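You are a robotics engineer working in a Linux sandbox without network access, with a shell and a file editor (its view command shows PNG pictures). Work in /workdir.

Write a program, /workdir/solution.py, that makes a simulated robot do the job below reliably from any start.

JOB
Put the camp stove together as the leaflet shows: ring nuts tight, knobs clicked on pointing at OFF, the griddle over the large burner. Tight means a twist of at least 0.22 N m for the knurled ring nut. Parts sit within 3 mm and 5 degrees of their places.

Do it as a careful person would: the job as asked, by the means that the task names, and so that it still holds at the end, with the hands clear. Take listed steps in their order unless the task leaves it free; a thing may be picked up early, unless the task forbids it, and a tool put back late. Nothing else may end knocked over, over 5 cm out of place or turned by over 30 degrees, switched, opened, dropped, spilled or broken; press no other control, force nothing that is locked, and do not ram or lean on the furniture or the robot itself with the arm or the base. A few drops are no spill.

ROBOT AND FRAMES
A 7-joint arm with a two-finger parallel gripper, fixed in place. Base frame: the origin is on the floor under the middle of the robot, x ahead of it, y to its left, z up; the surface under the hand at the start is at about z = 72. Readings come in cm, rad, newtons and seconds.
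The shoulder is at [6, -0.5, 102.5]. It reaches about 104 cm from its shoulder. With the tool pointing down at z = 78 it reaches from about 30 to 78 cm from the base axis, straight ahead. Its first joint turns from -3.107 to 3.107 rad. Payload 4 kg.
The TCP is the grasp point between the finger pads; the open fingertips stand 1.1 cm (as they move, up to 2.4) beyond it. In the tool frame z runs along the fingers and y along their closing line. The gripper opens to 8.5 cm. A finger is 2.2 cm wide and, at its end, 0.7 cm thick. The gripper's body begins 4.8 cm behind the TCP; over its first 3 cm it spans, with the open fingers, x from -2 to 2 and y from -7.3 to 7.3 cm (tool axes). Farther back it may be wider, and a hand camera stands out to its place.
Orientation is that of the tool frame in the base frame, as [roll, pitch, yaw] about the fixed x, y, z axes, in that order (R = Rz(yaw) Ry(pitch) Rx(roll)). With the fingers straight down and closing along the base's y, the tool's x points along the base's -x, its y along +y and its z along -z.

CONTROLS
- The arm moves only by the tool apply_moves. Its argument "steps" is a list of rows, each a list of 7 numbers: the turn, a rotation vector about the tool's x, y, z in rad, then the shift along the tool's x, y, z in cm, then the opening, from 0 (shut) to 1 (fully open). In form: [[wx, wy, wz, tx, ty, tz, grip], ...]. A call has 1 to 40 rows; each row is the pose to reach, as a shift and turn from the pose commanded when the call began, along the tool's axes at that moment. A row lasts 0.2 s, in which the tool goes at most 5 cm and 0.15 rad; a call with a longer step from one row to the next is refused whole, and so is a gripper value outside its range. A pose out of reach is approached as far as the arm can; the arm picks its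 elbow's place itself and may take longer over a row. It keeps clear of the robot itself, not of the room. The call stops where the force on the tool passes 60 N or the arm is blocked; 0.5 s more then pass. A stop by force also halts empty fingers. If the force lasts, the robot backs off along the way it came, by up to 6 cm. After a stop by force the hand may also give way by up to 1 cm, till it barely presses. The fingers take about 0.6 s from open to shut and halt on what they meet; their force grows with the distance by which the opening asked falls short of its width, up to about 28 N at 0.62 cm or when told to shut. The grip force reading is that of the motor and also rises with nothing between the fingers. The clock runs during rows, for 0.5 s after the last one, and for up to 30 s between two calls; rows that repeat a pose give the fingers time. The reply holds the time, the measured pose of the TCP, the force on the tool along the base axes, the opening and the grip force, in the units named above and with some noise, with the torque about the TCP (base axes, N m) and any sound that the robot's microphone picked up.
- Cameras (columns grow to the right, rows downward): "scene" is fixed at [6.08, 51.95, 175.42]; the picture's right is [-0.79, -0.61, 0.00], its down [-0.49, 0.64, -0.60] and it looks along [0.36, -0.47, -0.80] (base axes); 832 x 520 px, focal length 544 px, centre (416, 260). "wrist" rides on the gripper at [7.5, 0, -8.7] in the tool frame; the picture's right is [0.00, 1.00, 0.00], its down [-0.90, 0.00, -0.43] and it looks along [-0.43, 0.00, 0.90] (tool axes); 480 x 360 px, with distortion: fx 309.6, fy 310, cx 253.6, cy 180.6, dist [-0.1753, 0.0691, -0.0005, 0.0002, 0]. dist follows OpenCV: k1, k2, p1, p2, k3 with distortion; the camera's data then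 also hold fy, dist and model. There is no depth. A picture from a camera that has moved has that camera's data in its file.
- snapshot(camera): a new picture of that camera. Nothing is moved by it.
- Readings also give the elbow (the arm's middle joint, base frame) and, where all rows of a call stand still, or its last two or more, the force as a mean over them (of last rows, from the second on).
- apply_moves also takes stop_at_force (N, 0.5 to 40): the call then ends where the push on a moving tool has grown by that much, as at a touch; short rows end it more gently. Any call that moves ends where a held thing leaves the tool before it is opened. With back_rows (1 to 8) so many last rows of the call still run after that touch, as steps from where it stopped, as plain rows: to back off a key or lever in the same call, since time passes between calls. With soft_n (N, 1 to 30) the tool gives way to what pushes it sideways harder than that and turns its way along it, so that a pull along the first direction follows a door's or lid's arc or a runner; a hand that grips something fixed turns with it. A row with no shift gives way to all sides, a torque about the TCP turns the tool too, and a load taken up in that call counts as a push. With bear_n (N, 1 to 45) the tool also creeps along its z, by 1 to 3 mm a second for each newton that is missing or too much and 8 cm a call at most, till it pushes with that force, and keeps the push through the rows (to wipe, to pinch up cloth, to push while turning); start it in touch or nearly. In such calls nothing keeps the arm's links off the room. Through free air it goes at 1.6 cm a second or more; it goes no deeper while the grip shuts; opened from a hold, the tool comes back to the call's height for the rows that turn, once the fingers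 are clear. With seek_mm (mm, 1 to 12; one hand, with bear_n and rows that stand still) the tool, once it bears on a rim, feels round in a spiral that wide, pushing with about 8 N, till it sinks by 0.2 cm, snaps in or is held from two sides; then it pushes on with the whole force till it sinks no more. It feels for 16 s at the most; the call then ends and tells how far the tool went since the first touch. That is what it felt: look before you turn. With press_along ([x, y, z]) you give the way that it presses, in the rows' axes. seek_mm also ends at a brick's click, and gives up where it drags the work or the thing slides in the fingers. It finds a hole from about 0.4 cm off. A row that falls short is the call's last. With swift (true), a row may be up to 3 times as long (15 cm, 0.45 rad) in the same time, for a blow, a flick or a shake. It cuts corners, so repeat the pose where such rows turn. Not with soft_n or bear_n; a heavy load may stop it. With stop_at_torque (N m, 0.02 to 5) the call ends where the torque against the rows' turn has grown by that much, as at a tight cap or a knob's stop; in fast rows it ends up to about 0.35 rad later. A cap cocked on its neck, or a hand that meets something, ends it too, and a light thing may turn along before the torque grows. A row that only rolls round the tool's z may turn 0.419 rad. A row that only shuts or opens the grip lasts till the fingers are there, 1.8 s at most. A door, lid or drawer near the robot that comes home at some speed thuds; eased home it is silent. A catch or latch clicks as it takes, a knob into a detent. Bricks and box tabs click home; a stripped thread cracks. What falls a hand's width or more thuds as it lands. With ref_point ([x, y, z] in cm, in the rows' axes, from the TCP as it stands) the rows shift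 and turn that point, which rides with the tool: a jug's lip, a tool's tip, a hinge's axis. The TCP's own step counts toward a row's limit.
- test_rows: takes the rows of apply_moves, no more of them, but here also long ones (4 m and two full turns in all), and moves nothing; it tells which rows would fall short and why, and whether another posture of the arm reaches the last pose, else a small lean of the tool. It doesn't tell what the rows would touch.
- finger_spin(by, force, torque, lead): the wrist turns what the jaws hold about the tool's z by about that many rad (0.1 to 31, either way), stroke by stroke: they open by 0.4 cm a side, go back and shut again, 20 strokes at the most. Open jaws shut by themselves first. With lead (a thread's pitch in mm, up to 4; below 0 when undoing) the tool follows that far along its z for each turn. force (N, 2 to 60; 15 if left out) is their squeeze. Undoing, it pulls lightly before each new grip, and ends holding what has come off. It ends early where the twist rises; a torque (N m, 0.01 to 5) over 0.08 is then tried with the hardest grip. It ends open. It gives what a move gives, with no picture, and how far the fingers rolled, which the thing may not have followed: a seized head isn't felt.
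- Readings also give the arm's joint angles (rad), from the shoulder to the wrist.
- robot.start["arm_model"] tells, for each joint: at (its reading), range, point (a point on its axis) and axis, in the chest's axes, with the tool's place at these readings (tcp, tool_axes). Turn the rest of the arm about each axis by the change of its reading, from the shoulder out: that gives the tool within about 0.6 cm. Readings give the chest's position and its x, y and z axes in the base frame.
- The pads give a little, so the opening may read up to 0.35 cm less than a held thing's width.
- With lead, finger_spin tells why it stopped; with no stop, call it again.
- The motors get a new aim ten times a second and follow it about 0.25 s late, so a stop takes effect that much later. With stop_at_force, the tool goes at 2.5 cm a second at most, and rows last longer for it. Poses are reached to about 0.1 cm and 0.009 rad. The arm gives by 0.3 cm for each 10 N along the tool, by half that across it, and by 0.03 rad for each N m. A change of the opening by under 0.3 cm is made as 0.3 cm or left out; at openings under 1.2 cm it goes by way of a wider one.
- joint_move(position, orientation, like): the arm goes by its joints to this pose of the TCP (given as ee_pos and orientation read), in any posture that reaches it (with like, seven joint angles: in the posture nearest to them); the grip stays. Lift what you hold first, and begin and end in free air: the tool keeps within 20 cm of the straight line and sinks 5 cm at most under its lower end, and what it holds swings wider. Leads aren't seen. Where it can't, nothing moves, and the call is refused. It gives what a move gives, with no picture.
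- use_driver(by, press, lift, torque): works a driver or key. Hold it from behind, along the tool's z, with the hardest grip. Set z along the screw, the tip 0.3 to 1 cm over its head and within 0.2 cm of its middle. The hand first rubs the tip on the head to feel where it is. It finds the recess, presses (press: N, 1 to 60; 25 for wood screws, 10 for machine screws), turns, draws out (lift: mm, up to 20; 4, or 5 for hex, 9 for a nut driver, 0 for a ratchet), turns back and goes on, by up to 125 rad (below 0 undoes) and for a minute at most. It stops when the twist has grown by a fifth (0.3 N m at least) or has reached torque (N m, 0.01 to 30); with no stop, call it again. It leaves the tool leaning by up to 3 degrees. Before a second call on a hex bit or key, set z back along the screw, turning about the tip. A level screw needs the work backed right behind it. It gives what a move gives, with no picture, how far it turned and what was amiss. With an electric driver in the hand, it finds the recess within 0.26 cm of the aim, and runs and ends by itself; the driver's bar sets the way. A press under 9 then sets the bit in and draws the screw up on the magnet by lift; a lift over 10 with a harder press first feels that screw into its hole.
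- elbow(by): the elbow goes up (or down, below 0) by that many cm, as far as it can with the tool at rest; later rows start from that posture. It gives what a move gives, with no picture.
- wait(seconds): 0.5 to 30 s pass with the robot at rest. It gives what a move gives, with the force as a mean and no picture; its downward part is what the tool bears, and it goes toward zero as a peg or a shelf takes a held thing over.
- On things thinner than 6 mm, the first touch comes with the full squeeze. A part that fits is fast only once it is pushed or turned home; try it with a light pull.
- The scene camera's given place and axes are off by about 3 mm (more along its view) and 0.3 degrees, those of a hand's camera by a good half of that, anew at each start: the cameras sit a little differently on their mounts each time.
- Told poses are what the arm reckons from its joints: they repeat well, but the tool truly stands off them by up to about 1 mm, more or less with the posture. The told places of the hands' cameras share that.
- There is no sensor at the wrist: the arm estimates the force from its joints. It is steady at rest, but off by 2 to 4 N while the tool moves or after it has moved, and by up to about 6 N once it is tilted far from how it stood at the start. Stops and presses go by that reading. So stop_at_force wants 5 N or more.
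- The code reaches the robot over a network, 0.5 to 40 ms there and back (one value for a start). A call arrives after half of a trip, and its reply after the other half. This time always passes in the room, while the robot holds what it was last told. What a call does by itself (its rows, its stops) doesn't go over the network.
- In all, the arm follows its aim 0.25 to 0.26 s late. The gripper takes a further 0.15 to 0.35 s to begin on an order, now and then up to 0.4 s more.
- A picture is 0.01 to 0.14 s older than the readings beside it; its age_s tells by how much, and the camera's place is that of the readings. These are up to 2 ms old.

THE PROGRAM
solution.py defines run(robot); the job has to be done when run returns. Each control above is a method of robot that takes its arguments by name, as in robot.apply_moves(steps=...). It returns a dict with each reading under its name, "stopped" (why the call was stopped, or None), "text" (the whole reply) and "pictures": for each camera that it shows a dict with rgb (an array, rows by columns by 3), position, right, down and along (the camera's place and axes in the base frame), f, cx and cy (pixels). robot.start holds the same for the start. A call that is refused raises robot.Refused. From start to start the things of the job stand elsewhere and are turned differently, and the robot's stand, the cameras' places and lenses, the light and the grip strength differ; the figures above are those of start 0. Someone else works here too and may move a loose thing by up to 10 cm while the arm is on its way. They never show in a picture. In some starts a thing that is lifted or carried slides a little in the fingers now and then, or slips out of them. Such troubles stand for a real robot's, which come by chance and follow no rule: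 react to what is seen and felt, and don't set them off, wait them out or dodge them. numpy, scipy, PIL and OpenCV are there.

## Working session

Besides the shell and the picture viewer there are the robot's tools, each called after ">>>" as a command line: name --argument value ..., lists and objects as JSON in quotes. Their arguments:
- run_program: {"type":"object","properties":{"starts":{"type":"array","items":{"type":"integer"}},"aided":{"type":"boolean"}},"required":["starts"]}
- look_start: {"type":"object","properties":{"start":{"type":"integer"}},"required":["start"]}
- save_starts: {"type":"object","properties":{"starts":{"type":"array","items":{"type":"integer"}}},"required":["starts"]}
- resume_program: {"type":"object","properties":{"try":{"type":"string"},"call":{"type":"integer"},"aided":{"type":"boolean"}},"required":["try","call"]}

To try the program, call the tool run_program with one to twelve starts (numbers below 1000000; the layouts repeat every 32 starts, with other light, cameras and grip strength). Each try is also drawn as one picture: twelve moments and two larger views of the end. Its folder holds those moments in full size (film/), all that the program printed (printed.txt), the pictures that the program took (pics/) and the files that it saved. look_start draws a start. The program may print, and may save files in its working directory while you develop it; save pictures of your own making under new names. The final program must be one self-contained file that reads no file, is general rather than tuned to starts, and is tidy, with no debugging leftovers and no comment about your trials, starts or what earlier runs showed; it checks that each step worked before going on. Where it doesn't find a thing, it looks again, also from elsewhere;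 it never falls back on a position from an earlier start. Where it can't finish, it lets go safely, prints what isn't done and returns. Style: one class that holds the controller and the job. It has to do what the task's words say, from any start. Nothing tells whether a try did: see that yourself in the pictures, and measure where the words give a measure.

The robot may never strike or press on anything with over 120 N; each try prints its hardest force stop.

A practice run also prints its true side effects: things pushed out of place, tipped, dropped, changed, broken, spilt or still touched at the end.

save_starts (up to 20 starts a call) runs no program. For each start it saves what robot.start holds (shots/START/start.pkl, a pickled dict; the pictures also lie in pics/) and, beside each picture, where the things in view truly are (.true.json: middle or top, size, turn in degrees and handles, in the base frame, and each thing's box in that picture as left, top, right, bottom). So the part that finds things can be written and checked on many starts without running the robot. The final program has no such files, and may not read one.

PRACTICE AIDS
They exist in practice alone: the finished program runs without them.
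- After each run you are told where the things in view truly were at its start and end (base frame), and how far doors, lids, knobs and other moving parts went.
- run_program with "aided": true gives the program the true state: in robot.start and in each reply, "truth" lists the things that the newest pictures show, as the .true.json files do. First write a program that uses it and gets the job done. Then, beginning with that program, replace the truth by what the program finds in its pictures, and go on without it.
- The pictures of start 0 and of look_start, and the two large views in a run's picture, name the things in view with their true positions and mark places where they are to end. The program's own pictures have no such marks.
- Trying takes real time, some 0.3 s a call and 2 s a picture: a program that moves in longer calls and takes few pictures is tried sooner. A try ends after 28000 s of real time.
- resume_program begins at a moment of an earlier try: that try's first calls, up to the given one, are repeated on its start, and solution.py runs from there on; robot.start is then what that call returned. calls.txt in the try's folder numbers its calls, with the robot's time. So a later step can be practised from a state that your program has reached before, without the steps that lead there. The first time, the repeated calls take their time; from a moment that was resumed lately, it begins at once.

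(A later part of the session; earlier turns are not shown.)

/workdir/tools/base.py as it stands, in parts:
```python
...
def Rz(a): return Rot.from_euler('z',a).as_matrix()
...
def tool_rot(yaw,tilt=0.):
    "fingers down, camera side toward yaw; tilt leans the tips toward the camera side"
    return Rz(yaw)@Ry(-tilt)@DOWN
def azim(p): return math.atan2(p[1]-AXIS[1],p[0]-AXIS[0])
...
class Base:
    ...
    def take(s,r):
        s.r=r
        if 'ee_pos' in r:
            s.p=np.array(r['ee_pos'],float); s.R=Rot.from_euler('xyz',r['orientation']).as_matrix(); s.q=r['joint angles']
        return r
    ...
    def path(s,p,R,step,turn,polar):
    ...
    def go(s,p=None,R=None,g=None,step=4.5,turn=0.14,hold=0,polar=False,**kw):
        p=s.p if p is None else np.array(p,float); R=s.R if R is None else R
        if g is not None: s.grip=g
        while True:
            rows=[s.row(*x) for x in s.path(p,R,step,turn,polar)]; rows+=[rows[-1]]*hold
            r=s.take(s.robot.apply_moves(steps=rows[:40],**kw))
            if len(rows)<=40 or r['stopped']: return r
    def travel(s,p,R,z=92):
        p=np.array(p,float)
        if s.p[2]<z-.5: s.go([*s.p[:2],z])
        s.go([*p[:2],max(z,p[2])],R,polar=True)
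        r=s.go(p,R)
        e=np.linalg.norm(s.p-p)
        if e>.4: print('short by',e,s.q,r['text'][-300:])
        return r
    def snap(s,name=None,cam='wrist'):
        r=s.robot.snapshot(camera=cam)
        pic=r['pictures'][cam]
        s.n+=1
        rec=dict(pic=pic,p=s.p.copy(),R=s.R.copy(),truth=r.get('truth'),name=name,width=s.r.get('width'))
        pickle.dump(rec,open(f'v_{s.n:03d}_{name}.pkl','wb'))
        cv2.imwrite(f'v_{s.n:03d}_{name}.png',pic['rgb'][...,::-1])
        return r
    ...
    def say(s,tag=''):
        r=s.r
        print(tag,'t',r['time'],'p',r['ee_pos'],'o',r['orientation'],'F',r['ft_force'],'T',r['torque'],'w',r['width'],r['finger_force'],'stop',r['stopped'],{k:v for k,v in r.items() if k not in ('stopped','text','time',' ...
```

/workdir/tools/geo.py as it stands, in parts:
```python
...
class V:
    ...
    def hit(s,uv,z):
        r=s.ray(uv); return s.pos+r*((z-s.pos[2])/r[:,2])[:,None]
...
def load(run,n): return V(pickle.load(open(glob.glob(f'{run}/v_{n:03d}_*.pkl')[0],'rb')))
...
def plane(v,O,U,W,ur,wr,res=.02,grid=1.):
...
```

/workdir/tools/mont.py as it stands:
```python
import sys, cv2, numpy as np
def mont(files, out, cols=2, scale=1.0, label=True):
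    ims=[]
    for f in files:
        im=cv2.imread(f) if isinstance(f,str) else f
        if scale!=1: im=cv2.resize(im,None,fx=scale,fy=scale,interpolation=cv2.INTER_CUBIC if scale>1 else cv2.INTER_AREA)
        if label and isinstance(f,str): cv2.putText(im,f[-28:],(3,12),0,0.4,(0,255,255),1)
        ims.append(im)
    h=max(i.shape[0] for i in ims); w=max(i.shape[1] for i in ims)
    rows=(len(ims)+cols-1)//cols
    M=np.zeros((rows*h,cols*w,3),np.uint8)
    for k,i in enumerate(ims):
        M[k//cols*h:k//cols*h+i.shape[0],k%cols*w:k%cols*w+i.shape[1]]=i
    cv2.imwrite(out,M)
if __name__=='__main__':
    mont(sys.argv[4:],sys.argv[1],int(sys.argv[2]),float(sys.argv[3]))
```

View /workdir/tmp/a.png

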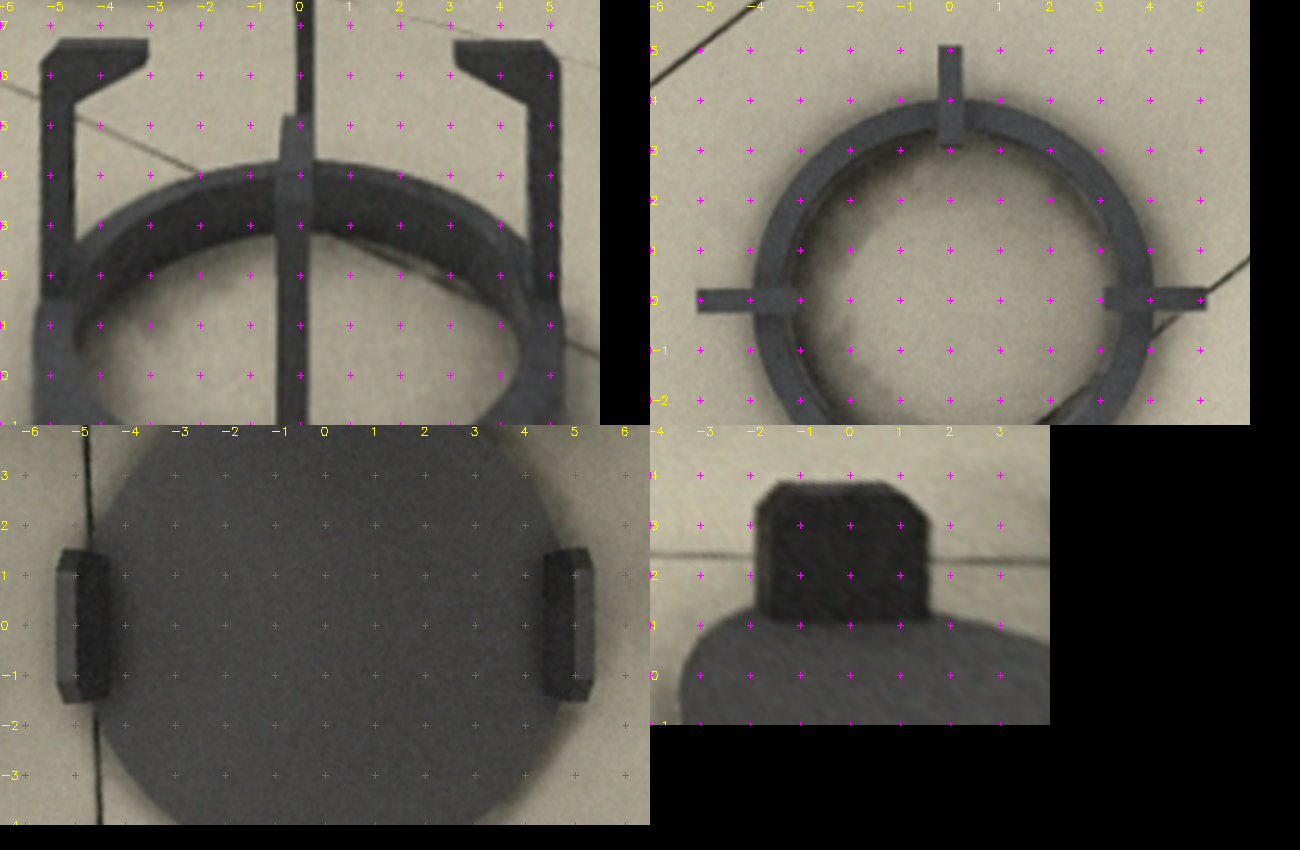

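View /workdir/tmp/b.png

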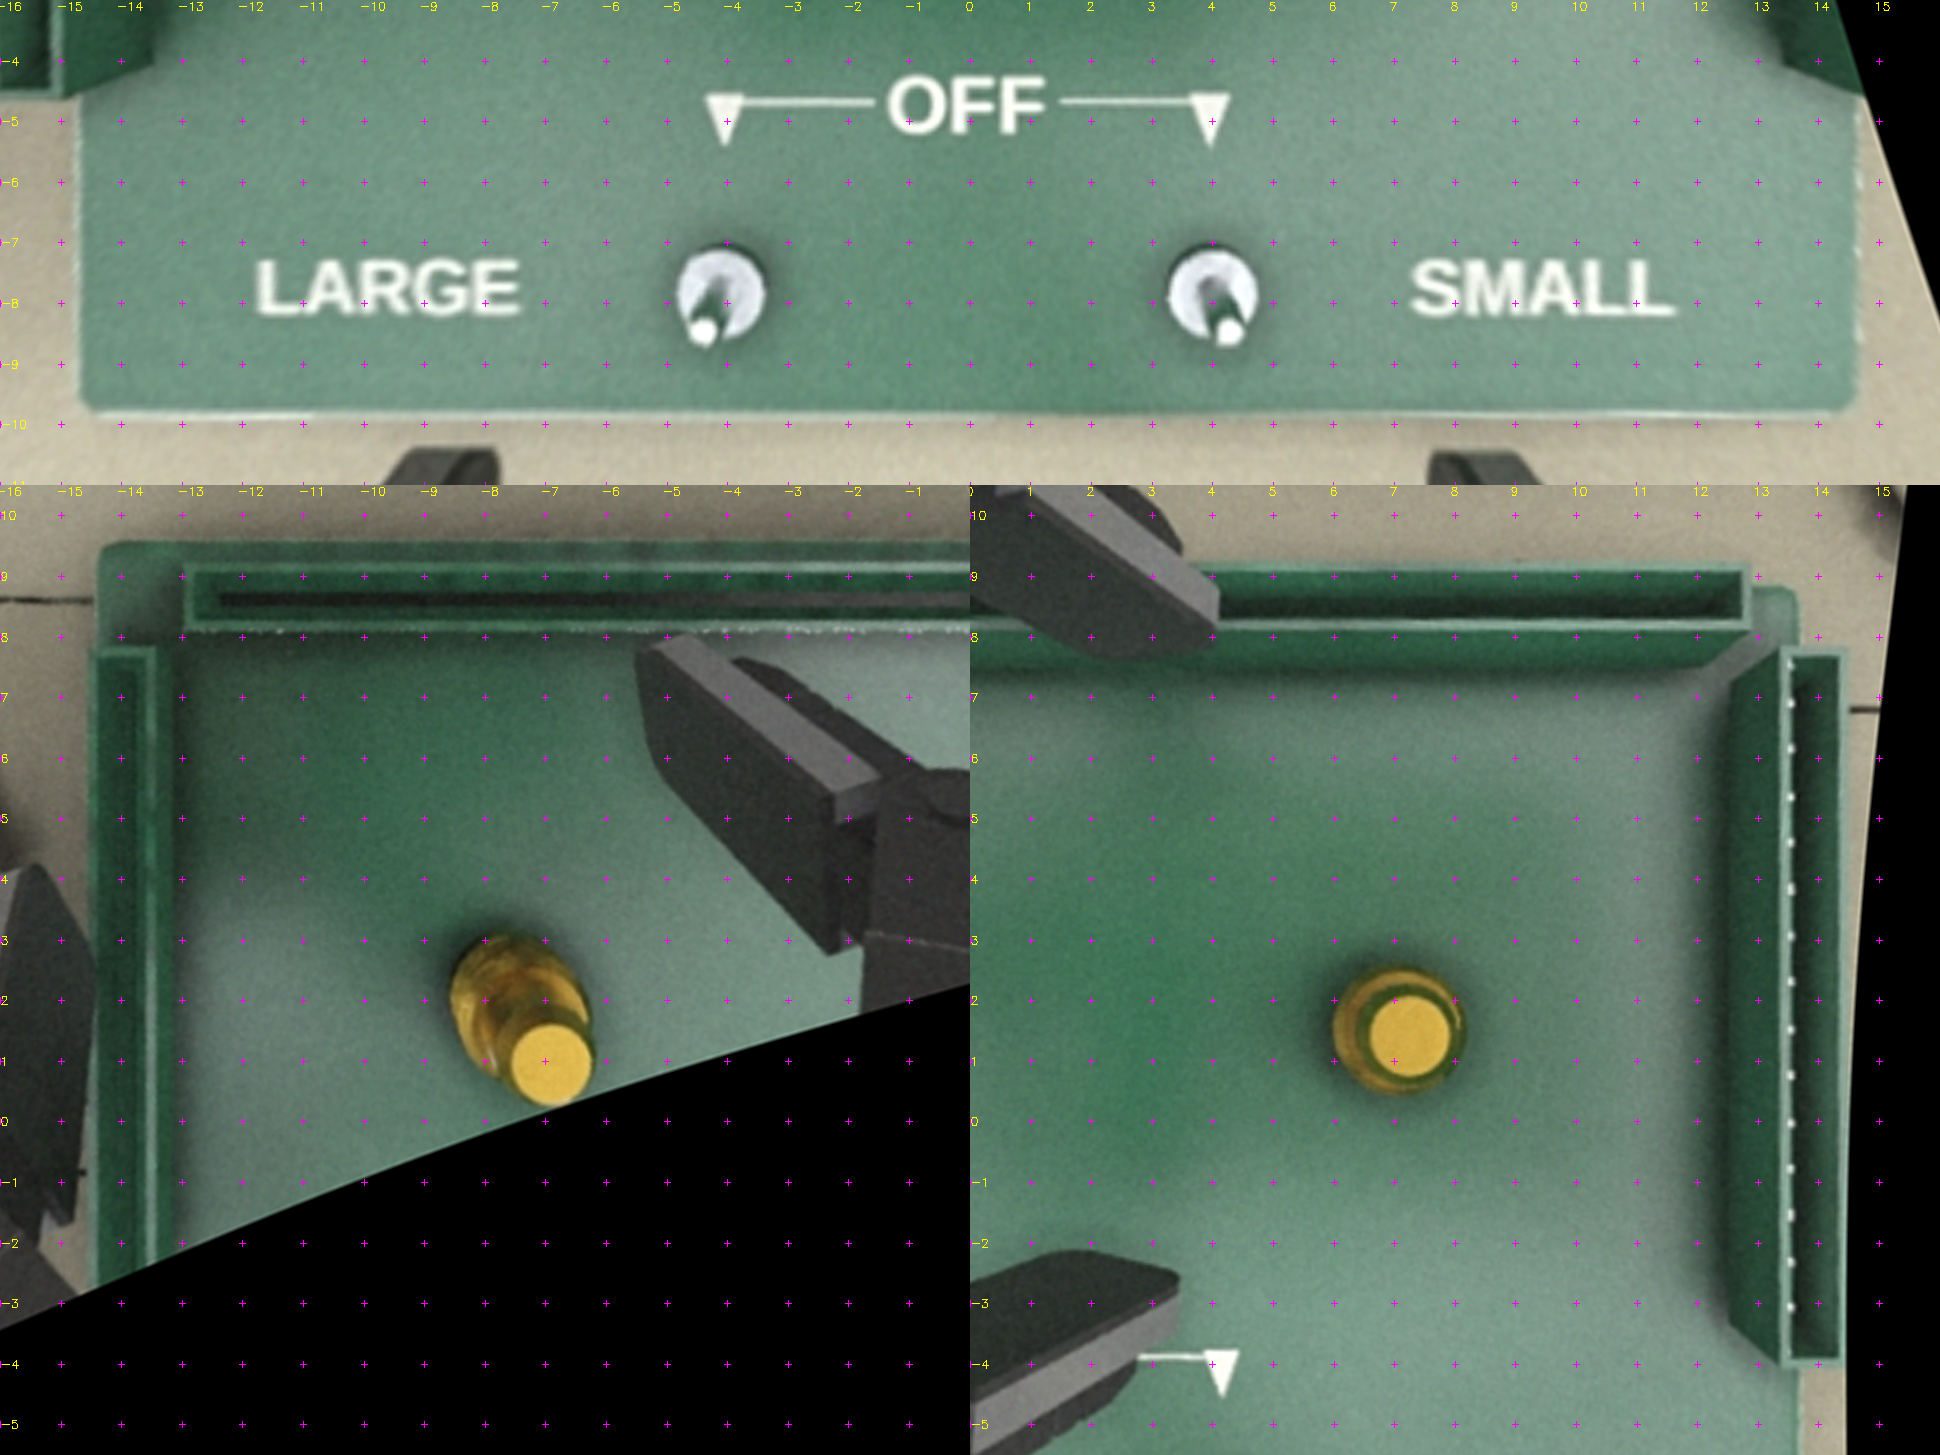

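```bash
cd /workdir && cat >> tools/base.py <<'EOF'
    def err(s,p,R): return np.round((s.p-p)*10,2).tolist(),np.round(Rot.from_matrix(s.R@R.T).as_rotvec()*1000,1).tolist()
    def settle(s,p,R,n=4,tol=.025,log=False):
        for i in range(n):
            if log: print('   settle',s.err(p,R))
            if np.linalg.norm(s.p-p)<tol and Rot.from_matrix(s.R@R.T).magnitude()<.004: break
            s.go(p,R)
def tip(w): return 2.41-5.5+math.sqrt(5.5**2-((w-1.3)/2)**2)
def Rx(a): return Rot.from_euler('x',a).as_matrix()
EOF
cat > tools/ex4.py <<'EOF'
def run(robot):
    b=Base(robot)
    O=np.array([43.95,4.97,77.0]); X=np.array([0,-1.,0]); Y=np.array([1.,0,0]); Z=np.array([0,0,1.])
    posts=[O-7.2*X+1.5*Y,O+7.2*X+1.5*Y]
    p=posts[1]+Z*10; R=tool_rot(-1.5)
    b.travel(p,R)
    for k in range(3):
        b.settle(p,R,5,0,True)
        q=p-Z*3; b.go(q,R,step=.3); print('down',b.err(q,R))
        q=p-Z*3.5; b.go(q,R,step=.1); print('down',b.err(q,R))
        p=p+[.5,-.3,0]; b.go(p,R)
    for c,post in (((59.85,-18.3,72),posts[0]),((60.44,-33.92,72),posts[1])):
        c=np.array(c); a=azim(c); t=math.radians(23)
        Rg=tool_rot(a+math.pi/2)@Rx(t)
        print('tool z',Rg[:,2])
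        if Rg[:2,2]@np.array([math.cos(a),math.sin(a)])<0: Rg=tool_rot(a+math.pi/2)@Rx(-t)
        u=np.array([math.cos(a),math.sin(a),0])
        tp=c-u*3.87+Z*.62
        pg=tp-Rg[:,2]*2.4
        b.grip=1.3/8.5
        b.travel(pg-Rg[:,2]*6,Rg,z=88); b.snap('bowl_pre')
        b.go(pg-Rg[:,2]*1.5,Rg,step=2); b.settle(pg-Rg[:,2]*1.5,Rg)
        b.go(pg,Rg,step=.3,stop_at_force=6); b.say('at bowl'); b.snap('bowl_at')
        b.go(g=0); b.say('closed'); b.snap('bowl_closed')
        Rrel=b.R.T; prel=b.R.T@(c-b.p)
        b.go(b.p+Z*3,b.R,step=1); b.say('lifted'); r=b.snap('bowl_held'); b.snap('bowl_held','scene')
        print([x for x in r['truth'] if 'bowl' in x['name']])
        R=Rz(-a+.0)@Rg
        p=post-R@prel
        b.travel(p+Z*4.5,R,z=88); b.settle(p+Z*4.5,R); r=b.snap('bowl_over')
        print([x for x in r['truth'] if 'bowl' in x['name']])
        b.go(p-Z*.3,R,step=.3,stop_at_force=6); b.say('bowl down'); print(b.err(p,R)); b.snap('bowl_down')
        b.go(g=1.3/8.5); b.go(b.p-b.R[:,2]*5,b.R,step=1); r=b.snap('bowl_left')
        print([x for x in r['truth'] if 'bowl' in x['name']])
    c=np.array([41.25,-15.33,72]); R=tool_rot(-1.5); post=posts[0]
    b.grip=4.8/8.5
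    pg=c+Z*(tip(3.4)+.25)
    b.travel(pg+Z*1.5,R,z=88); b.settle(pg+Z*1.5,R); b.go(pg,R,step=.5); b.go(g=0); b.say('nut'); prel=b.R.T@(c-b.p)
    p=post-R@prel*[1,1,1]
    b.travel(p+Z*4,R,z=86); b.settle(p+Z*4,R); b.snap('nut_over')
    b.go(p,R,step=.2,stop_at_force=5); b.say('nut down'); print(b.err(p,R)); b.snap('nut_down')
    for i in range(4):
        r=b.take(robot.finger_spin(by=12,force=20,torque=.3,lead=1.5)); b.say('spin'); print(r['text']); r=b.snap('spun')
        print([x for x in r['truth'] if 'nut' in x['name']])
EOF
cat tools/base.py tools/ex4.py > solution.py
```

```text
(no output)
```

>>> run_program --starts '[3]' --aided true

```text
start 3: the program ran to its end; ended at 315 s after 111 calls; force stops 0; side effects: none; picture: runs/007_start3/film.png
truly, at the start (base frame, cm): camp stove body middle [44.6, 5.0, 75.9], turned -90.0 degrees; drip bowl middle [60.0, -18.3, 72.7], turned -74.0 degrees; large burner cup middle [33.8, -38.1, 73.2], turned 125.0 degrees; large flame ring middle [41.4, -26.4, 72.7], turned -92.0 degrees; large burner top middle [32.8, 30.7, 72.6], turned 122.0 degrees; pan support middle [65.7, 27.1, 75.3], turned 131.0 degrees; drip bowl middle [60.6, -33.9, 72.7], turned 9.0 degrees; small burner cup middle [51.1, -38.0, 73.2], turned 167.0 degrees; small flame ring middle [50.6, -30.7, 72.7], turned 149.0 degrees; small burner top middle [31.1, -25.7, 72.6], turned -10.0 degrees; pan support middle [48.8, 50.4, 75.3], turned 7.0 degrees; short wind shield middle [63.1, 10.4, 78.0], turned -91.0 degrees; short wind shield middle [62.9, -4.4, 78.0], turned -91.0 degrees; long wind shield middle [67.2, 2.9, 78.0], turned -91.0 degrees; pitta griddle middle [44.6, 28.4, 73.8], turned -88.0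 degrees; knurled ring nut middle [41.4, -15.3, 72.5], turned 28.0 degrees
truly, at the end (base frame, cm): camp stove body middle [44.6, 5.0, 75.9], turned -90.0 degrees; drip bowl middle [45.5, 12.2, 77.7], turned -56.0 degrees; large burner cup middle [33.8, -38.1, 73.2], turned 125.0 degrees; large flame ring middle [41.4, -26.4, 72.7], turned -92.0 degrees; large burner top middle [32.8, 30.7, 72.6], turned 122.0 degrees; pan support middle [65.7, 27.1, 75.3], turned 131.0 degrees; drip bowl middle [45.6, -2.1, 77.7], turned 41.0 degrees; small burner cup middle [51.1, -38.0, 73.2], turned 167.0 degrees; small flame ring middle [50.6, -30.7, 72.7], turned 149.0 degrees; small burner top middle [31.1, -25.7, 72.6], turned -10.0 degrees; pan support middle [48.8, 50.4, 75.3], turned 7.0 degrees; short wind shield middle [63.1, 10.4, 78.0], turned -91.0 degrees; short wind shield middle [62.9, -4.4, 78.0], turned -91.0 degrees; long wind shield middle [67.2, 2.9, 78.0], turned -91.0 degrees; pitta griddle middle [44.6, 28.4, 73.8], turned -88.0 degrees; knurled ring nut middle [45.5, 12.2, 77.8], turned 15.0 degrees
'knurled ring nut', 'centre': [45.5, 12.2, 78.5], 'size': [3.4, 3.4, 1.1], 'yaw': 57.0, 'tilt': 0, 'foot_top_z': [77.9, 79.0]}]
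spin t 230.6 p [45.43, 12.24, 80.36] o [3.138, 0.01, 2.775] F [0.2, 1.9, 1.0] T [-0.12, 0.11, -0.07] w 5.0 0.0 stop None {'mean force': [0.2, 2.11, 0.98], 'fingers rolled': 12.008, 'strokes': 5}
time: 230.6
ee_pos: [45.43, 12.24, 80.36]
orientation: [3.138, 0.01, 2.775]
ft_force: [0.2, 1.9, 1.0]
mean force: [0.2, 2.11, 0.98]
torque: [-0.12, 0.11, -0.07]
width: 5.0
finger_force: 0.0
joint angles: [0.953, 0.794, 1.004, 1.984, -0.897, 0.874, -2.962]
elbow: [24.29, 24.31, 131.61]
chest position: [0.01, 0.01, 102.48]
chest axes: [[1.0, 0.0, 0.0], [0.0, 1.0, 0.0], [0.0, 0.0, 1.0]]
fingers rolled: 12.008
strokes: 5
[{'name': 'knurled ring nut', 'centre': [45.5, 12.2, 78.2], 'size': [3.4, 3.4, 1.1], 'yaw': 85.0, 'tilt': 0, 'foot_top_z': [77.6, 78.7]}]
spin t 290.1 p [45.45, 12.27, 80.12] o [-3.124, 0.012, -2.939] F [1.2, 0.8, 0.1] T [-0.07, 0.09, -0.08] w 4.88 0.0 stop None {'mean force': [1.24, 0.7, 0.05], 'fingers rolled': 12.008, 'strokes': 5}
time: 290.1
ee_pos: [45.45, 12.27, 80.12]
orientation: [-3.124, 0.012, -2.939]
ft_force: [1.2, 0.8, 0.1]
mean force: [1.24, 0.7, 0.05]
torque: [-0.07, 0.09, -0.08]
width: 4.88
finger_force: 0.0
joint angles: [0.887, 0.737, 0.859, 1.983, -0.78, 0.777, -2.508]
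elbow: [24.7, 21.7, 133.3]
chest position: [0.01, 0.01, 102.48]
chest axes: [[1.0, 0.0, 0.0], [0.0, 1.0, 0.0], [0.0, 0.0, 1.0]]
fingers rolled: 12.008
strokes: 5
[{'name': 'knurled ring nut', 'centre': [45.5, 12.2, 77.9], 'size': [3.4, 3.4, 1.1], 'yaw': 117.0, 'tilt': 0, 'foot_top_z': [77.3, 78.4]}]
spin t 315.2 p [45.48, 12.19, 80.04] o [3.14, -0.024, -0.513] F [1.1, 0.3, 0.7] T [0.23, 0.15, 0.07] w 4.88 0.1 stop the twist at the wrist rose to the torque asked for {'mean force': [0.99, 0.45, 0.92], 'fingers rolled': 1.641, 'strokes': 3}
time: 315.2
ee_pos: [45.48, 12.19, 80.04]
orientation: [3.14, -0.024, -0.513]
ft_force: [1.1, 0.3, 0.7]
mean force: [0.99, 0.45, 0.92]
torque: [0.23, 0.15, 0.07]
width: 4.88
finger_force: 0.1
joint angles: [0.45, 0.599, 0.197, 1.97, -0.169, 0.572, -0.658]
elbow: [27.7, 9.9, 137.21]
chest position: [0.01, 0.01, 102.48]
chest axes: [[1.0, 0.0, 0.0], [0.0, 1.0, 0.0], [0.0, 0.0, 1.0]]
fingers rolled: 1.641
strokes: 3
stopped: the twist at the wrist rose to the torque asked for
[{'name': 'knurled ring nut', 'centre': [45.5, 12.2, 77.8], 'size': [3.4, 3.4, 1.1], 'yaw': 15.0, 'tilt': 0, 'foot_top_z': [77.3, 78.4]}]
```

```bash
cd /workdir; head -48 runs/007_start3/printed.txt | cut -c1-330 | sed "s/'size'[^]]*], //g"; grep -n "^spin\|^nut" runs/007_start3/printed.txt | cut -c1-200; python3 tools/mont.py tmp/a.png 4 1 runs/007_start3/v_0{01,02,03,04,06,07,08,15,17,18,19,22}*.png
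```

```text
   settle ([0.7, -0.1, 0.0], [2.1, -1.4, 1.0])
   settle ([-0.8, -0.2, 0.1], [-7.2, 3.1, 1.0])
   settle ([0.8, 0.0, 0.2], [0.1, -1.6, 1.0])
   settle ([-0.7, -0.3, 0.0], [0.1, -1.6, 1.0])
   settle ([-0.2, -0.1, 0.0], [0.1, -1.6, 1.0])
down ([0.3, 0.0, -0.5], [0.1, -1.6, 1.0])
down ([0.7, -0.5, -0.2], [0.1, -1.6, -1.0])
   settle ([-0.6, 0.1, 0.8], [2.2, -3.4, -1.0])
   settle ([-0.3, 0.4, -0.5], [-7.2, 3.1, 1.0])
   settle ([0.3, -0.3, 0.5], [0.1, -1.6, -1.0])
   settle ([0.4, -0.3, -0.6], [0.1, -1.6, -1.0])
   settle ([0.2, 0.7, 0.4], [4.7, 4.9, 1.0])
down ([-0.3, 0.2, -0.6], [-5.4, 5.2, -1.0])
down ([0.4, -0.5, -0.5], [2.0, -0.5, -1.0])
   settle ([-0.5, 0.3, 0.5], [2.1, -1.4, 1.0])
   settle ([0.3, 0.0, 0.4], [2.0, -0.4, 1.0])
   settle ([-0.2, 0.1, 0.1], [2.0, -0.4, 1.0])
   settle ([-0.4, 0.0, -0.6], [-5.4, 5.2, 1.0])
   settle ([0.0, -0.1, 0.8], [2.1, -1.4, -1.0])
down ([-0.2, -0.7, 0.1], [-3.7, -4.9, 1.0])
down ([-0.4, 0.3, 0.3], [1.9, 1.7, 1.0])
tool z [-0.36995242  0.12572199 -0.92050485]
at bowl t 47.6 p [55.2, -16.81, 74.79] o [2.744, 0.003, 1.239] F [-0.2, 1.0, -1.0] T [-0.09, -0.1, -0.27] w 1.29 0.1 stop None {}
closed t 49.0 p [55.22, -16.77, 74.82] o [2.742, 0.005, 1.241] F [0.6, 0.8, 1.1] T [0.02, 0.01, -0.33] w 0.41 39.5 stop None {'mean force': [0.3, 0.79, 0.28]}
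lifted t 50.2 p [55.22, -16.82, 77.77] o [2.744, 0.003, 1.241] F [0.3, 1.2, -0.7] T [0.07, -0.02, -0.33] w 0.41 39.0 stop None {}
[{'name': 'drip bowl', 'centre': [59.8, -18.4, 75.6], 'yaw': -75.0, 'tilt': 1, 'foot_top_z': [74.9, 76.4]}, {'name': 'drip bowl', 'centre': [60.6, -33.9, 72.7], 'yaw': 9.0, 'tilt': 0, 'foot_top_z': [72.0, 73.4]}]
[{'name': 'drip bowl', 'centre': [45.4, 12.2, 82.1], 'yaw': -56.0, 'tilt': 1, 'foot_top_z': [81.3, 82.9]}, {'name': 'drip bowl', 'centre': [60.6, -33.9, 72.7], 'yaw': 9.0, 'tilt': 0, 'foot_top_z': [72.0, 73.4]}]
bowl down t 61.8 p [40.6, 12.19, 79.83] o [2.742, 0.001, 1.567] F [1.6, 2.2, 2.9] T [-0.19, 0.08, -0.21] w 0.41 39.3 stop stopped in row 16: the force on the tool changed by as much as was asked; the commanded pose now lies on the row's line, as far along as the tool got {'stopped in row 16': "the force on the tool changed by as
([0.31, 0.86, 0.19], [-1.0, 1.8, -3.8])
[{'name': 'drip bowl', 'centre': [45.5, 12.2, 77.7], 'yaw': -56.0, 'tilt': 0, 'foot_top_z': [77.0, 78.4]}, {'name': 'drip bowl', 'centre': [60.6, -33.9, 72.7], 'yaw': 9.0, 'tilt': 0, 'foot_top_z': [72.0, 73.4]}]
tool z [-0.33162648  0.20662693 -0.92050485]
at bowl t 75.8 p [56.42, -31.32, 74.85] o [2.739, 0.0, 1.021] F [0.1, 0.2, 1.8] T [0.22, 0.07, -0.07] w 1.29 0.0 stop None {}
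closed t 77.0 p [56.41, -31.32, 74.85] o [2.739, -0.002, 1.021] F [0.0, -0.1, 1.9] T [0.24, 0.04, -0.07] w 0.33 37.9 stop None {'mean force': [0.12, 0.05, 1.92]}
lifted t 78.2 p [56.38, -31.37, 77.79] o [2.74, 0.0, 1.021] F [-0.4, 1.9, 0.3] T [0.02, -0.16, -0.33] w 0.33 38.3 stop None {}
[{'name': 'drip bowl', 'centre': [45.5, 12.2, 77.7], 'yaw': -56.0, 'tilt': 0, 'foot_top_z': [77.0, 78.4]}, {'name': 'drip bowl', 'centre': [60.6, -33.9, 75.6], 'yaw': 9.0, 'tilt': 1, 'foot_top_z': [74.9, 76.4]}]
[{'name': 'drip bowl', 'centre': [45.5, 12.2, 77.7], 'yaw': -56.0, 'tilt': 0, 'foot_top_z': [77.0, 78.4]}, {'name': 'drip bowl', 'centre': [45.6, -2.0, 82.0], 'yaw': 41.0, 'tilt': 2, 'foot_top_z': [81.1, 82.9]}]
bowl down t 90.6 p [40.76, -2.1, 79.87] o [2.737, -0.005, 1.572] F [1.6, 2.5, 1.1] T [-0.09, 0.21, -0.18] w 0.3 37.7 stop stopped in row 16: the force on the tool changed by as much as was asked; the commanded pose now lies on the row's line, as far along as the tool got {'stopped in row 16': "the force on the tool changed by as
([1.01, 0.13, 0.15], [5.0, -3.2, 1.2])
[{'name': 'drip bowl', 'centre': [45.5, 12.2, 77.7], 'yaw': -56.0, 'tilt': 0, 'foot_top_z': [77.0, 78.4]}, {'name': 'drip bowl', 'centre': [45.6, -2.1, 77.7], 'yaw': 41.0, 'tilt': 0, 'foot_top_z': [77.0, 78.4]}]
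nut t 110.1 p [41.18, -15.35, 74.54] o [-3.14, -0.007, -1.503] F [1.4, 0.3, 0.5] T [0.15, 0.35, 0.0] w 3.37 42.7 stop None {'mean force': [1.08, 0.26, 0.4]}
nut down t 120.8 p [45.49, 12.14, 80.76] o [3.14, 0.002, -1.496] F [2.0, 1.2, 0.4] T [0.06, 0.2, -0.02] w 3.37 42.3 stop stopped in row 16: the force on the tool changed by as much as was asked; the commanded pose now lies on the row's line, as far along as the tool got {'stopped in row 16': "the force on the tool changed by as 
([1.05, 0.08, 12.2], [1.9, 1.7, 4.0])
spin t 180.5 p [45.46, 12.18, 80.57] o [-3.129, 0.004, -0.935] F [2.1, 0.1, 0.0] T [0.24, 0.26, -0.06] w 5.03 0.0 stop None {'mean force': [2.15, 0.02, 0.17], 'fingers rolled': 12.008, 'strokes': 6}
time: 180.5
ee_pos: [45.46, 12.18, 80.57]
orientation: [-3.129, 0.004, -0.935]
ft_force: [2.1, 0.1, 0.0]
mean force: [2.15, 0.02, 0.17]
40:nut t 110.1 p [41.18, -15.35, 74.54] o [-3.14, -0.007, -1.503] F [1.4, 0.3, 0.5] T [0.15, 0.35, 0.0] w 3.37 42.7 stop None {'mean force': [1.08, 0.26, 0.4]}
41:nut down t 120.8 p [45.49, 12.14, 80.76] o [3.14, 0.002, -1.496] F [2.0, 1.2, 0.4] T [0.06, 0.2, -0.02] w 3.37 42.3 stop stopped in row 16: the force on the tool changed by as much as was asked; th
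43:spin t 180.5 p [45.46, 12.18, 80.57] o [-3.129, 0.004, -0.935] F [2.1, 0.1, 0.0] T [0.24, 0.26, -0.06] w 5.03 0.0 stop None {'mean force': [2.15, 0.02, 0.17], 'fingers rolled': 12.008, 'strokes': 6
59:spin t 230.6 p [45.43, 12.24, 80.36] o [3.138, 0.01, 2.775] F [0.2, 1.9, 1.0] T [-0.12, 0.11, -0.07] w 5.0 0.0 stop None {'mean force': [0.2, 2.11, 0.98], 'fingers rolled': 12.008, 'strokes': 5}
75:spin t 290.1 p [45.45, 12.27, 80.12] o [-3.124, 0.012, -2.939] F [1.2, 0.8, 0.1] T [-0.07, 0.09, -0.08] w 4.88 0.0 stop None {'mean force': [1.24, 0.7, 0.05], 'fingers rolled': 12.008, 'strokes': 5
91:spin t 315.2 p [45.48, 12.19, 80.04] o [3.14, -0.024, -0.513] F [1.1, 0.3, 0.7] T [0.23, 0.15, 0.07] w 4.88 0.1 stop the twist at the wrist rose to the torque asked for {'mean force': [0.99, 0.45, 
```

View /workdir/tmp/a.png

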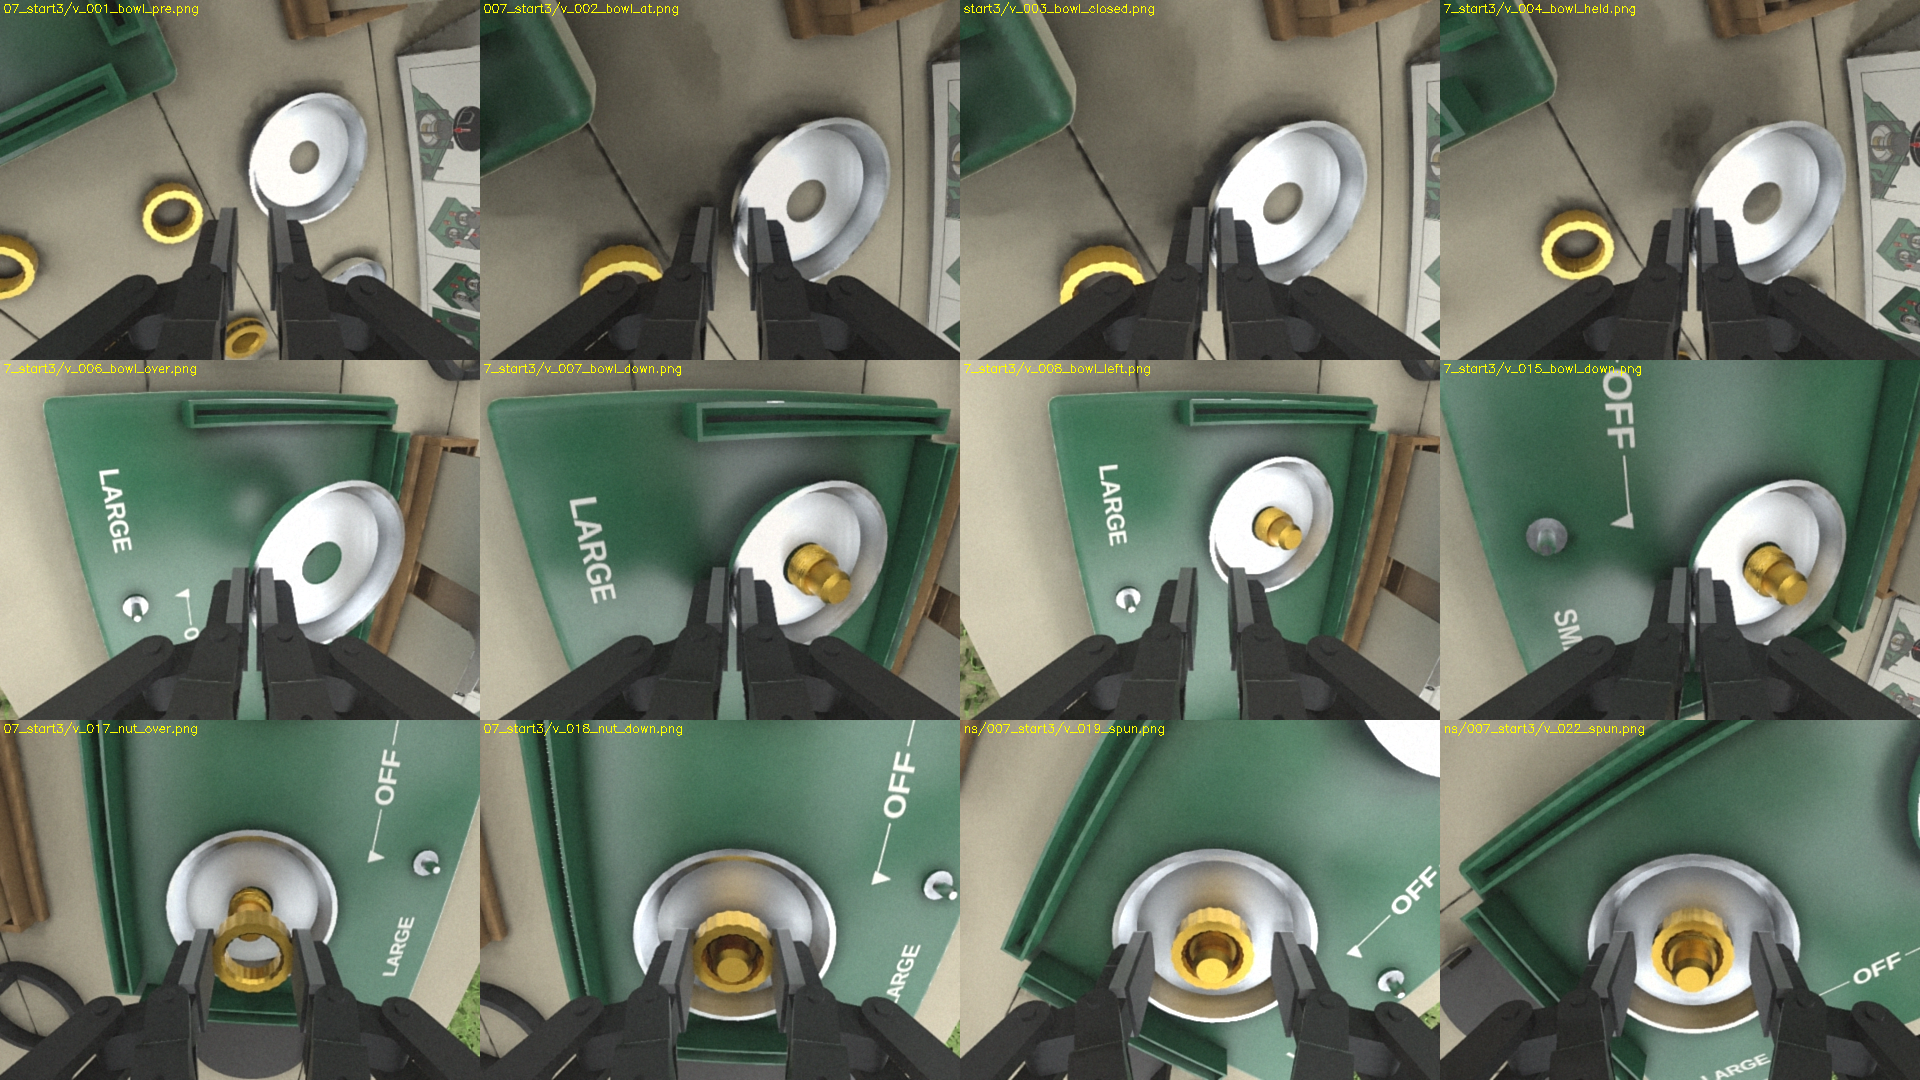

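```bash
cd /workdir && cat > tools/meas3.py <<'EOF'
import sys; sys.path.insert(0,'tools')
from geo import *
from mont import mont
cal=np.load('tmp/cal3.npy')
def L(run,n):
    v=load(run,n); v.cal(cal); return v
R='runs/005_start3'
X=np.array([1,0,0.]);Y=np.array([0,1.,0]);Z=np.array([0,0,1.])
v=L(R,30); c=v.hit([(1216-672)/1.4,(1078-1008)/1.4],74.27)[0]; print(c)
ims=[plane(L(R,9),(44.14,-40.84,74.27),X,Y,(-2,2),(-2,2),.01,.5),plane(v,c,X,Y,(-2,2),(-2,2),.01,.5)]
a=math.radians(-91); U=np.array([math.cos(a),math.sin(a),0]); W=np.array([-U[1],U[0],0])
O=np.array([64.95,2.9,72.1])
top=np.hstack(ims); top=np.pad(top,((0,0),(0,1600-800),(0,0)))
cv2.imwrite('tmp/a.png',np.vstack([top,plane(L(R,24),O+Z*11,U,W,(-16,16),(-4,4)),plane(L(R,24),O+Z*2.4,U,W,(-16,16),(-5,5)),plane(L('runs/007_start3',6),O-W*2.1,U,Z,(-16,16),(0,8))]))
v=L(R,25); cv2.imwrite('tmp/b.png',plane(v,O-U*13.7,W,Z,(-6,6),(-1,12)))
EOF
python3 tools/meas3.py
```

```text
[31.98839588 39.19496214 74.27      ]
```

View /workdir/tmp/a.png

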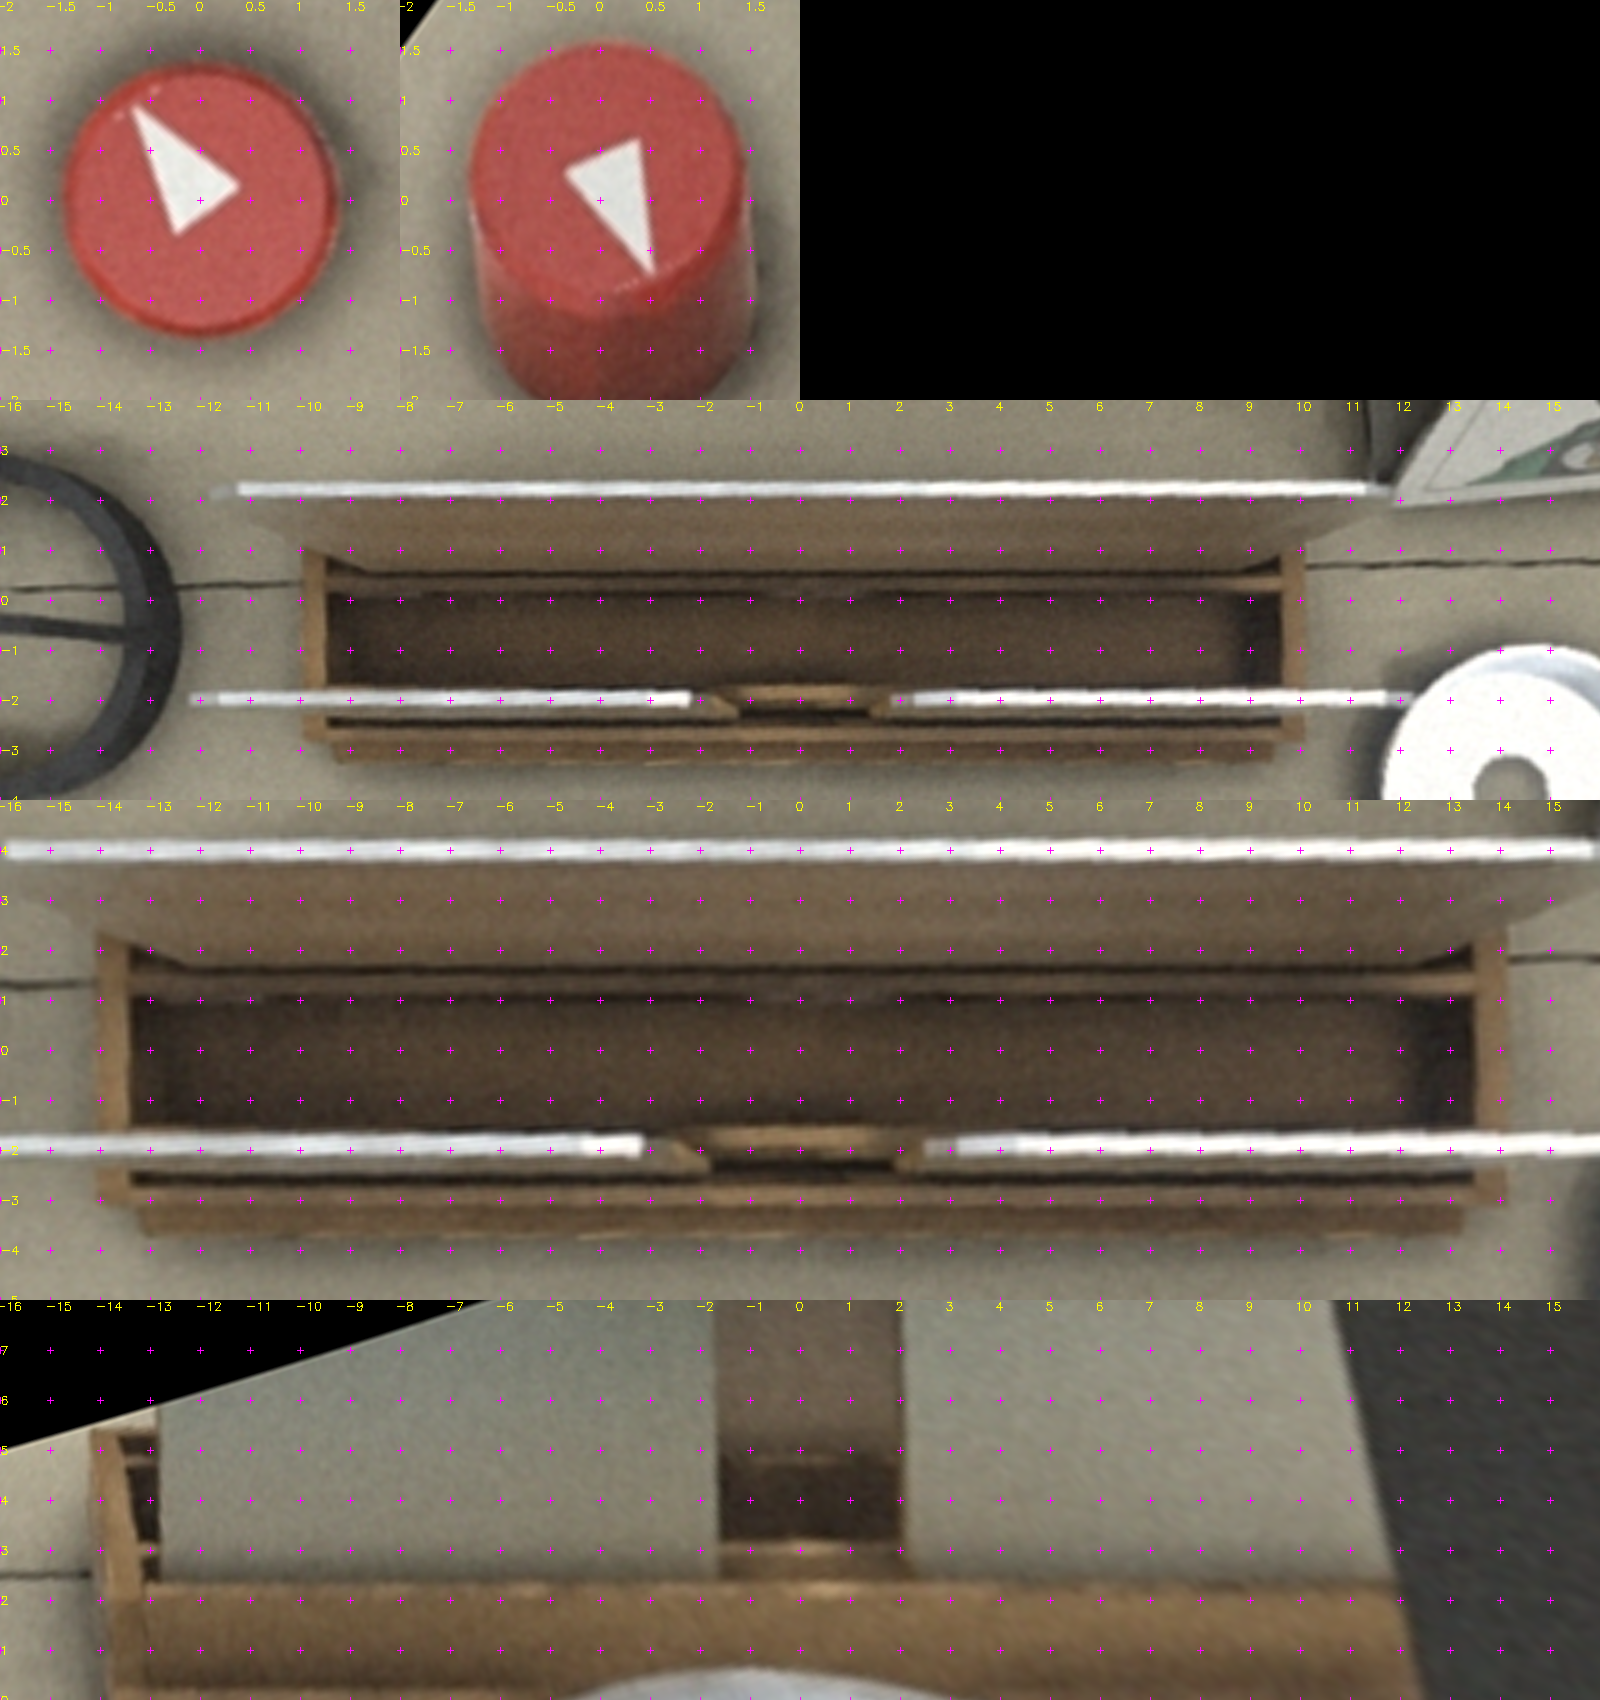

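View /workdir/tmp/b.png

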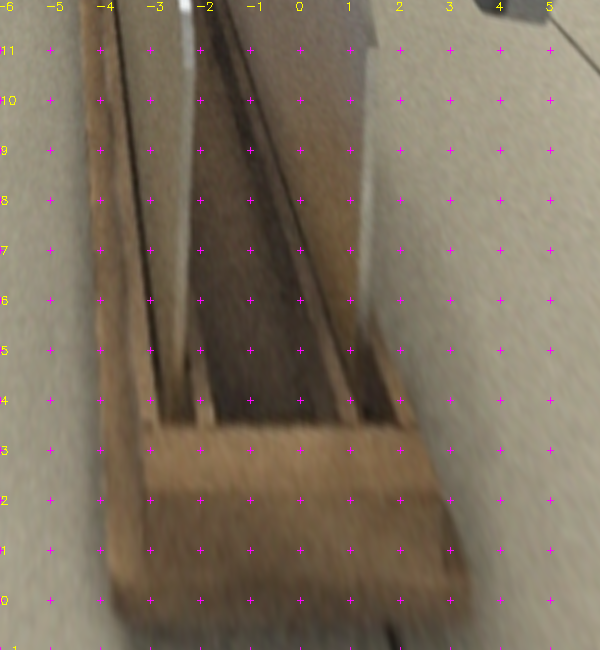

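```bash
cd /workdir && cat > tools/ex5.py <<'EOF'
def run(robot):
    b=Base(robot); b.grip=b.r['width']/8.5
    O=np.array([43.95,4.97,77.0]); X=np.array([0,-1.,0]); Y=np.array([1.,0,0]); Z=np.array([0,0,1.])
    posts=[O-7.2*X+1.5*Y,O+7.2*X+1.5*Y]
    def tr(r,n): print('    T',[(x['name'],x['centre'],x['yaw'],x['tilt'],x['foot_top_z']) for x in r['truth'] if n in x['name']])
    def move(name,key,c,pg,Rg,op,seat,R,hover,F=5,zt=90,rel=None,extra=None):
        c=np.array(c,float)
        b.grip=op/8.5
        b.travel(pg+Z*3,Rg,z=zt); b.settle(pg+Z*3,Rg,2); b.snap(name+'_pre')
        b.go(pg,Rg,step=.5,stop_at_force=7); b.say(name+' at'); b.go(g=0); b.say(name+' closed'); prel=b.R.T@(c-b.p)
        b.go(b.p+Z*3,Rg,step=1); b.take(robot.wait(seconds=.5)); b.say(name+' lifted'); tr(b.snap(name+'_held'),key)
        p=seat-R@prel
        b.travel(p+Z*hover,R,z=zt); b.settle(p+Z*hover,R,2); tr(b.snap(name+'_over'),key)
        b.go(p-Z*.6,R,step=.2,stop_at_force=F); b.say(name+' down'); print('   err',b.err(p,R)); tr(b.snap(name+'_down'),key)
        if extra: extra(p,R)
        b.go(g=(rel or op)/8.5,hold=3); b.go(b.p+Z*5,b.R,step=1); tr(b.snap(name+'_left'),key)
        return b.p
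    b.go(b.p+Z*6)
    R=tool_rot(-1.5)
    c=np.array([33.7,-38.14,72]); move('cup','large burner cup',c,c+Z*(tip(5.2)+1.4),R,6.6,posts[0]+Z*1.4,R,2.5)
    c=np.array([41.25,-26.43,72]); move('ring','large flame',c,c+Z*(tip(5.2)+.65),R,6.6,posts[0]+Z*3.3,R,2)
    c=np.array([32.66,30.65,72]); move('top','large burner top',c,c+Z*(tip(5.2)+.55),tool_rot(.8),6.8,posts[0]+Z*4.3,R,2)
    c=np.array([48.71,50.25,72]); a=math.radians(7+45); u=np.array([math.cos(a),math.sin(a),0])
    move('sup','pan support',c,c-u*4.3+Z*(2.4+4.8),tool_rot(a),2,posts[0],tool_rot(math.radians(-45)),7,zt=94)
    def click(p,R):
        for F in (12,20,30):
            b.go(p-Z*1.2,R,step=.1,stop_at_force=F); b.say(f'push{F}'); print('   err',b.err(p,R)); tr(b.snap('knob_push'),'knob')
    c=np.array([32.06,39.43,72]); a=math.radians(-66.6); 
    move('knob','knob',c,c+Z*(tip(3)+.7),tool_rot(a+1.2),4.6,O-4*X-7.7*Y+Z*.3,tool_rot(1.2),2,extra=click)
    c=np.array([44.5,28.34,72]); a=math.radians(2); u=np.array([math.cos(a),math.sin(a),0])
    move('grid','griddle',c,c-u*5.18+Z*(2.4+1.25),tool_rot(a+math.pi/2),2,posts[0]+Z*6.6,tool_rot(math.pi/2),3,zt=93)
    a=math.radians(-91); U=np.array([math.cos(a),math.sin(a),0]); W=np.array([-U[1],U[0],0]); K=np.array([64.95,2.9,73])
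    c=K-7.35*U-1.97*W; move('sh','short wind',c,c+Z*(2.4+8.2),tool_rot(a),2,O-14*X+1.9*Y,tool_rot(0),3,zt=101)
    c=K+2.25*W; move('lg','long wind',c,c+Z*(2.4+8.2),tool_rot(a),2,O+8.7*Y,tool_rot(-math.pi/2),3,zt=101)
    b.travel([42,5,102],tool_rot(0)); b.snap('end')
EOF
cat tools/base.py tools/ex5.py > solution.py
```

```text
(no output)
```

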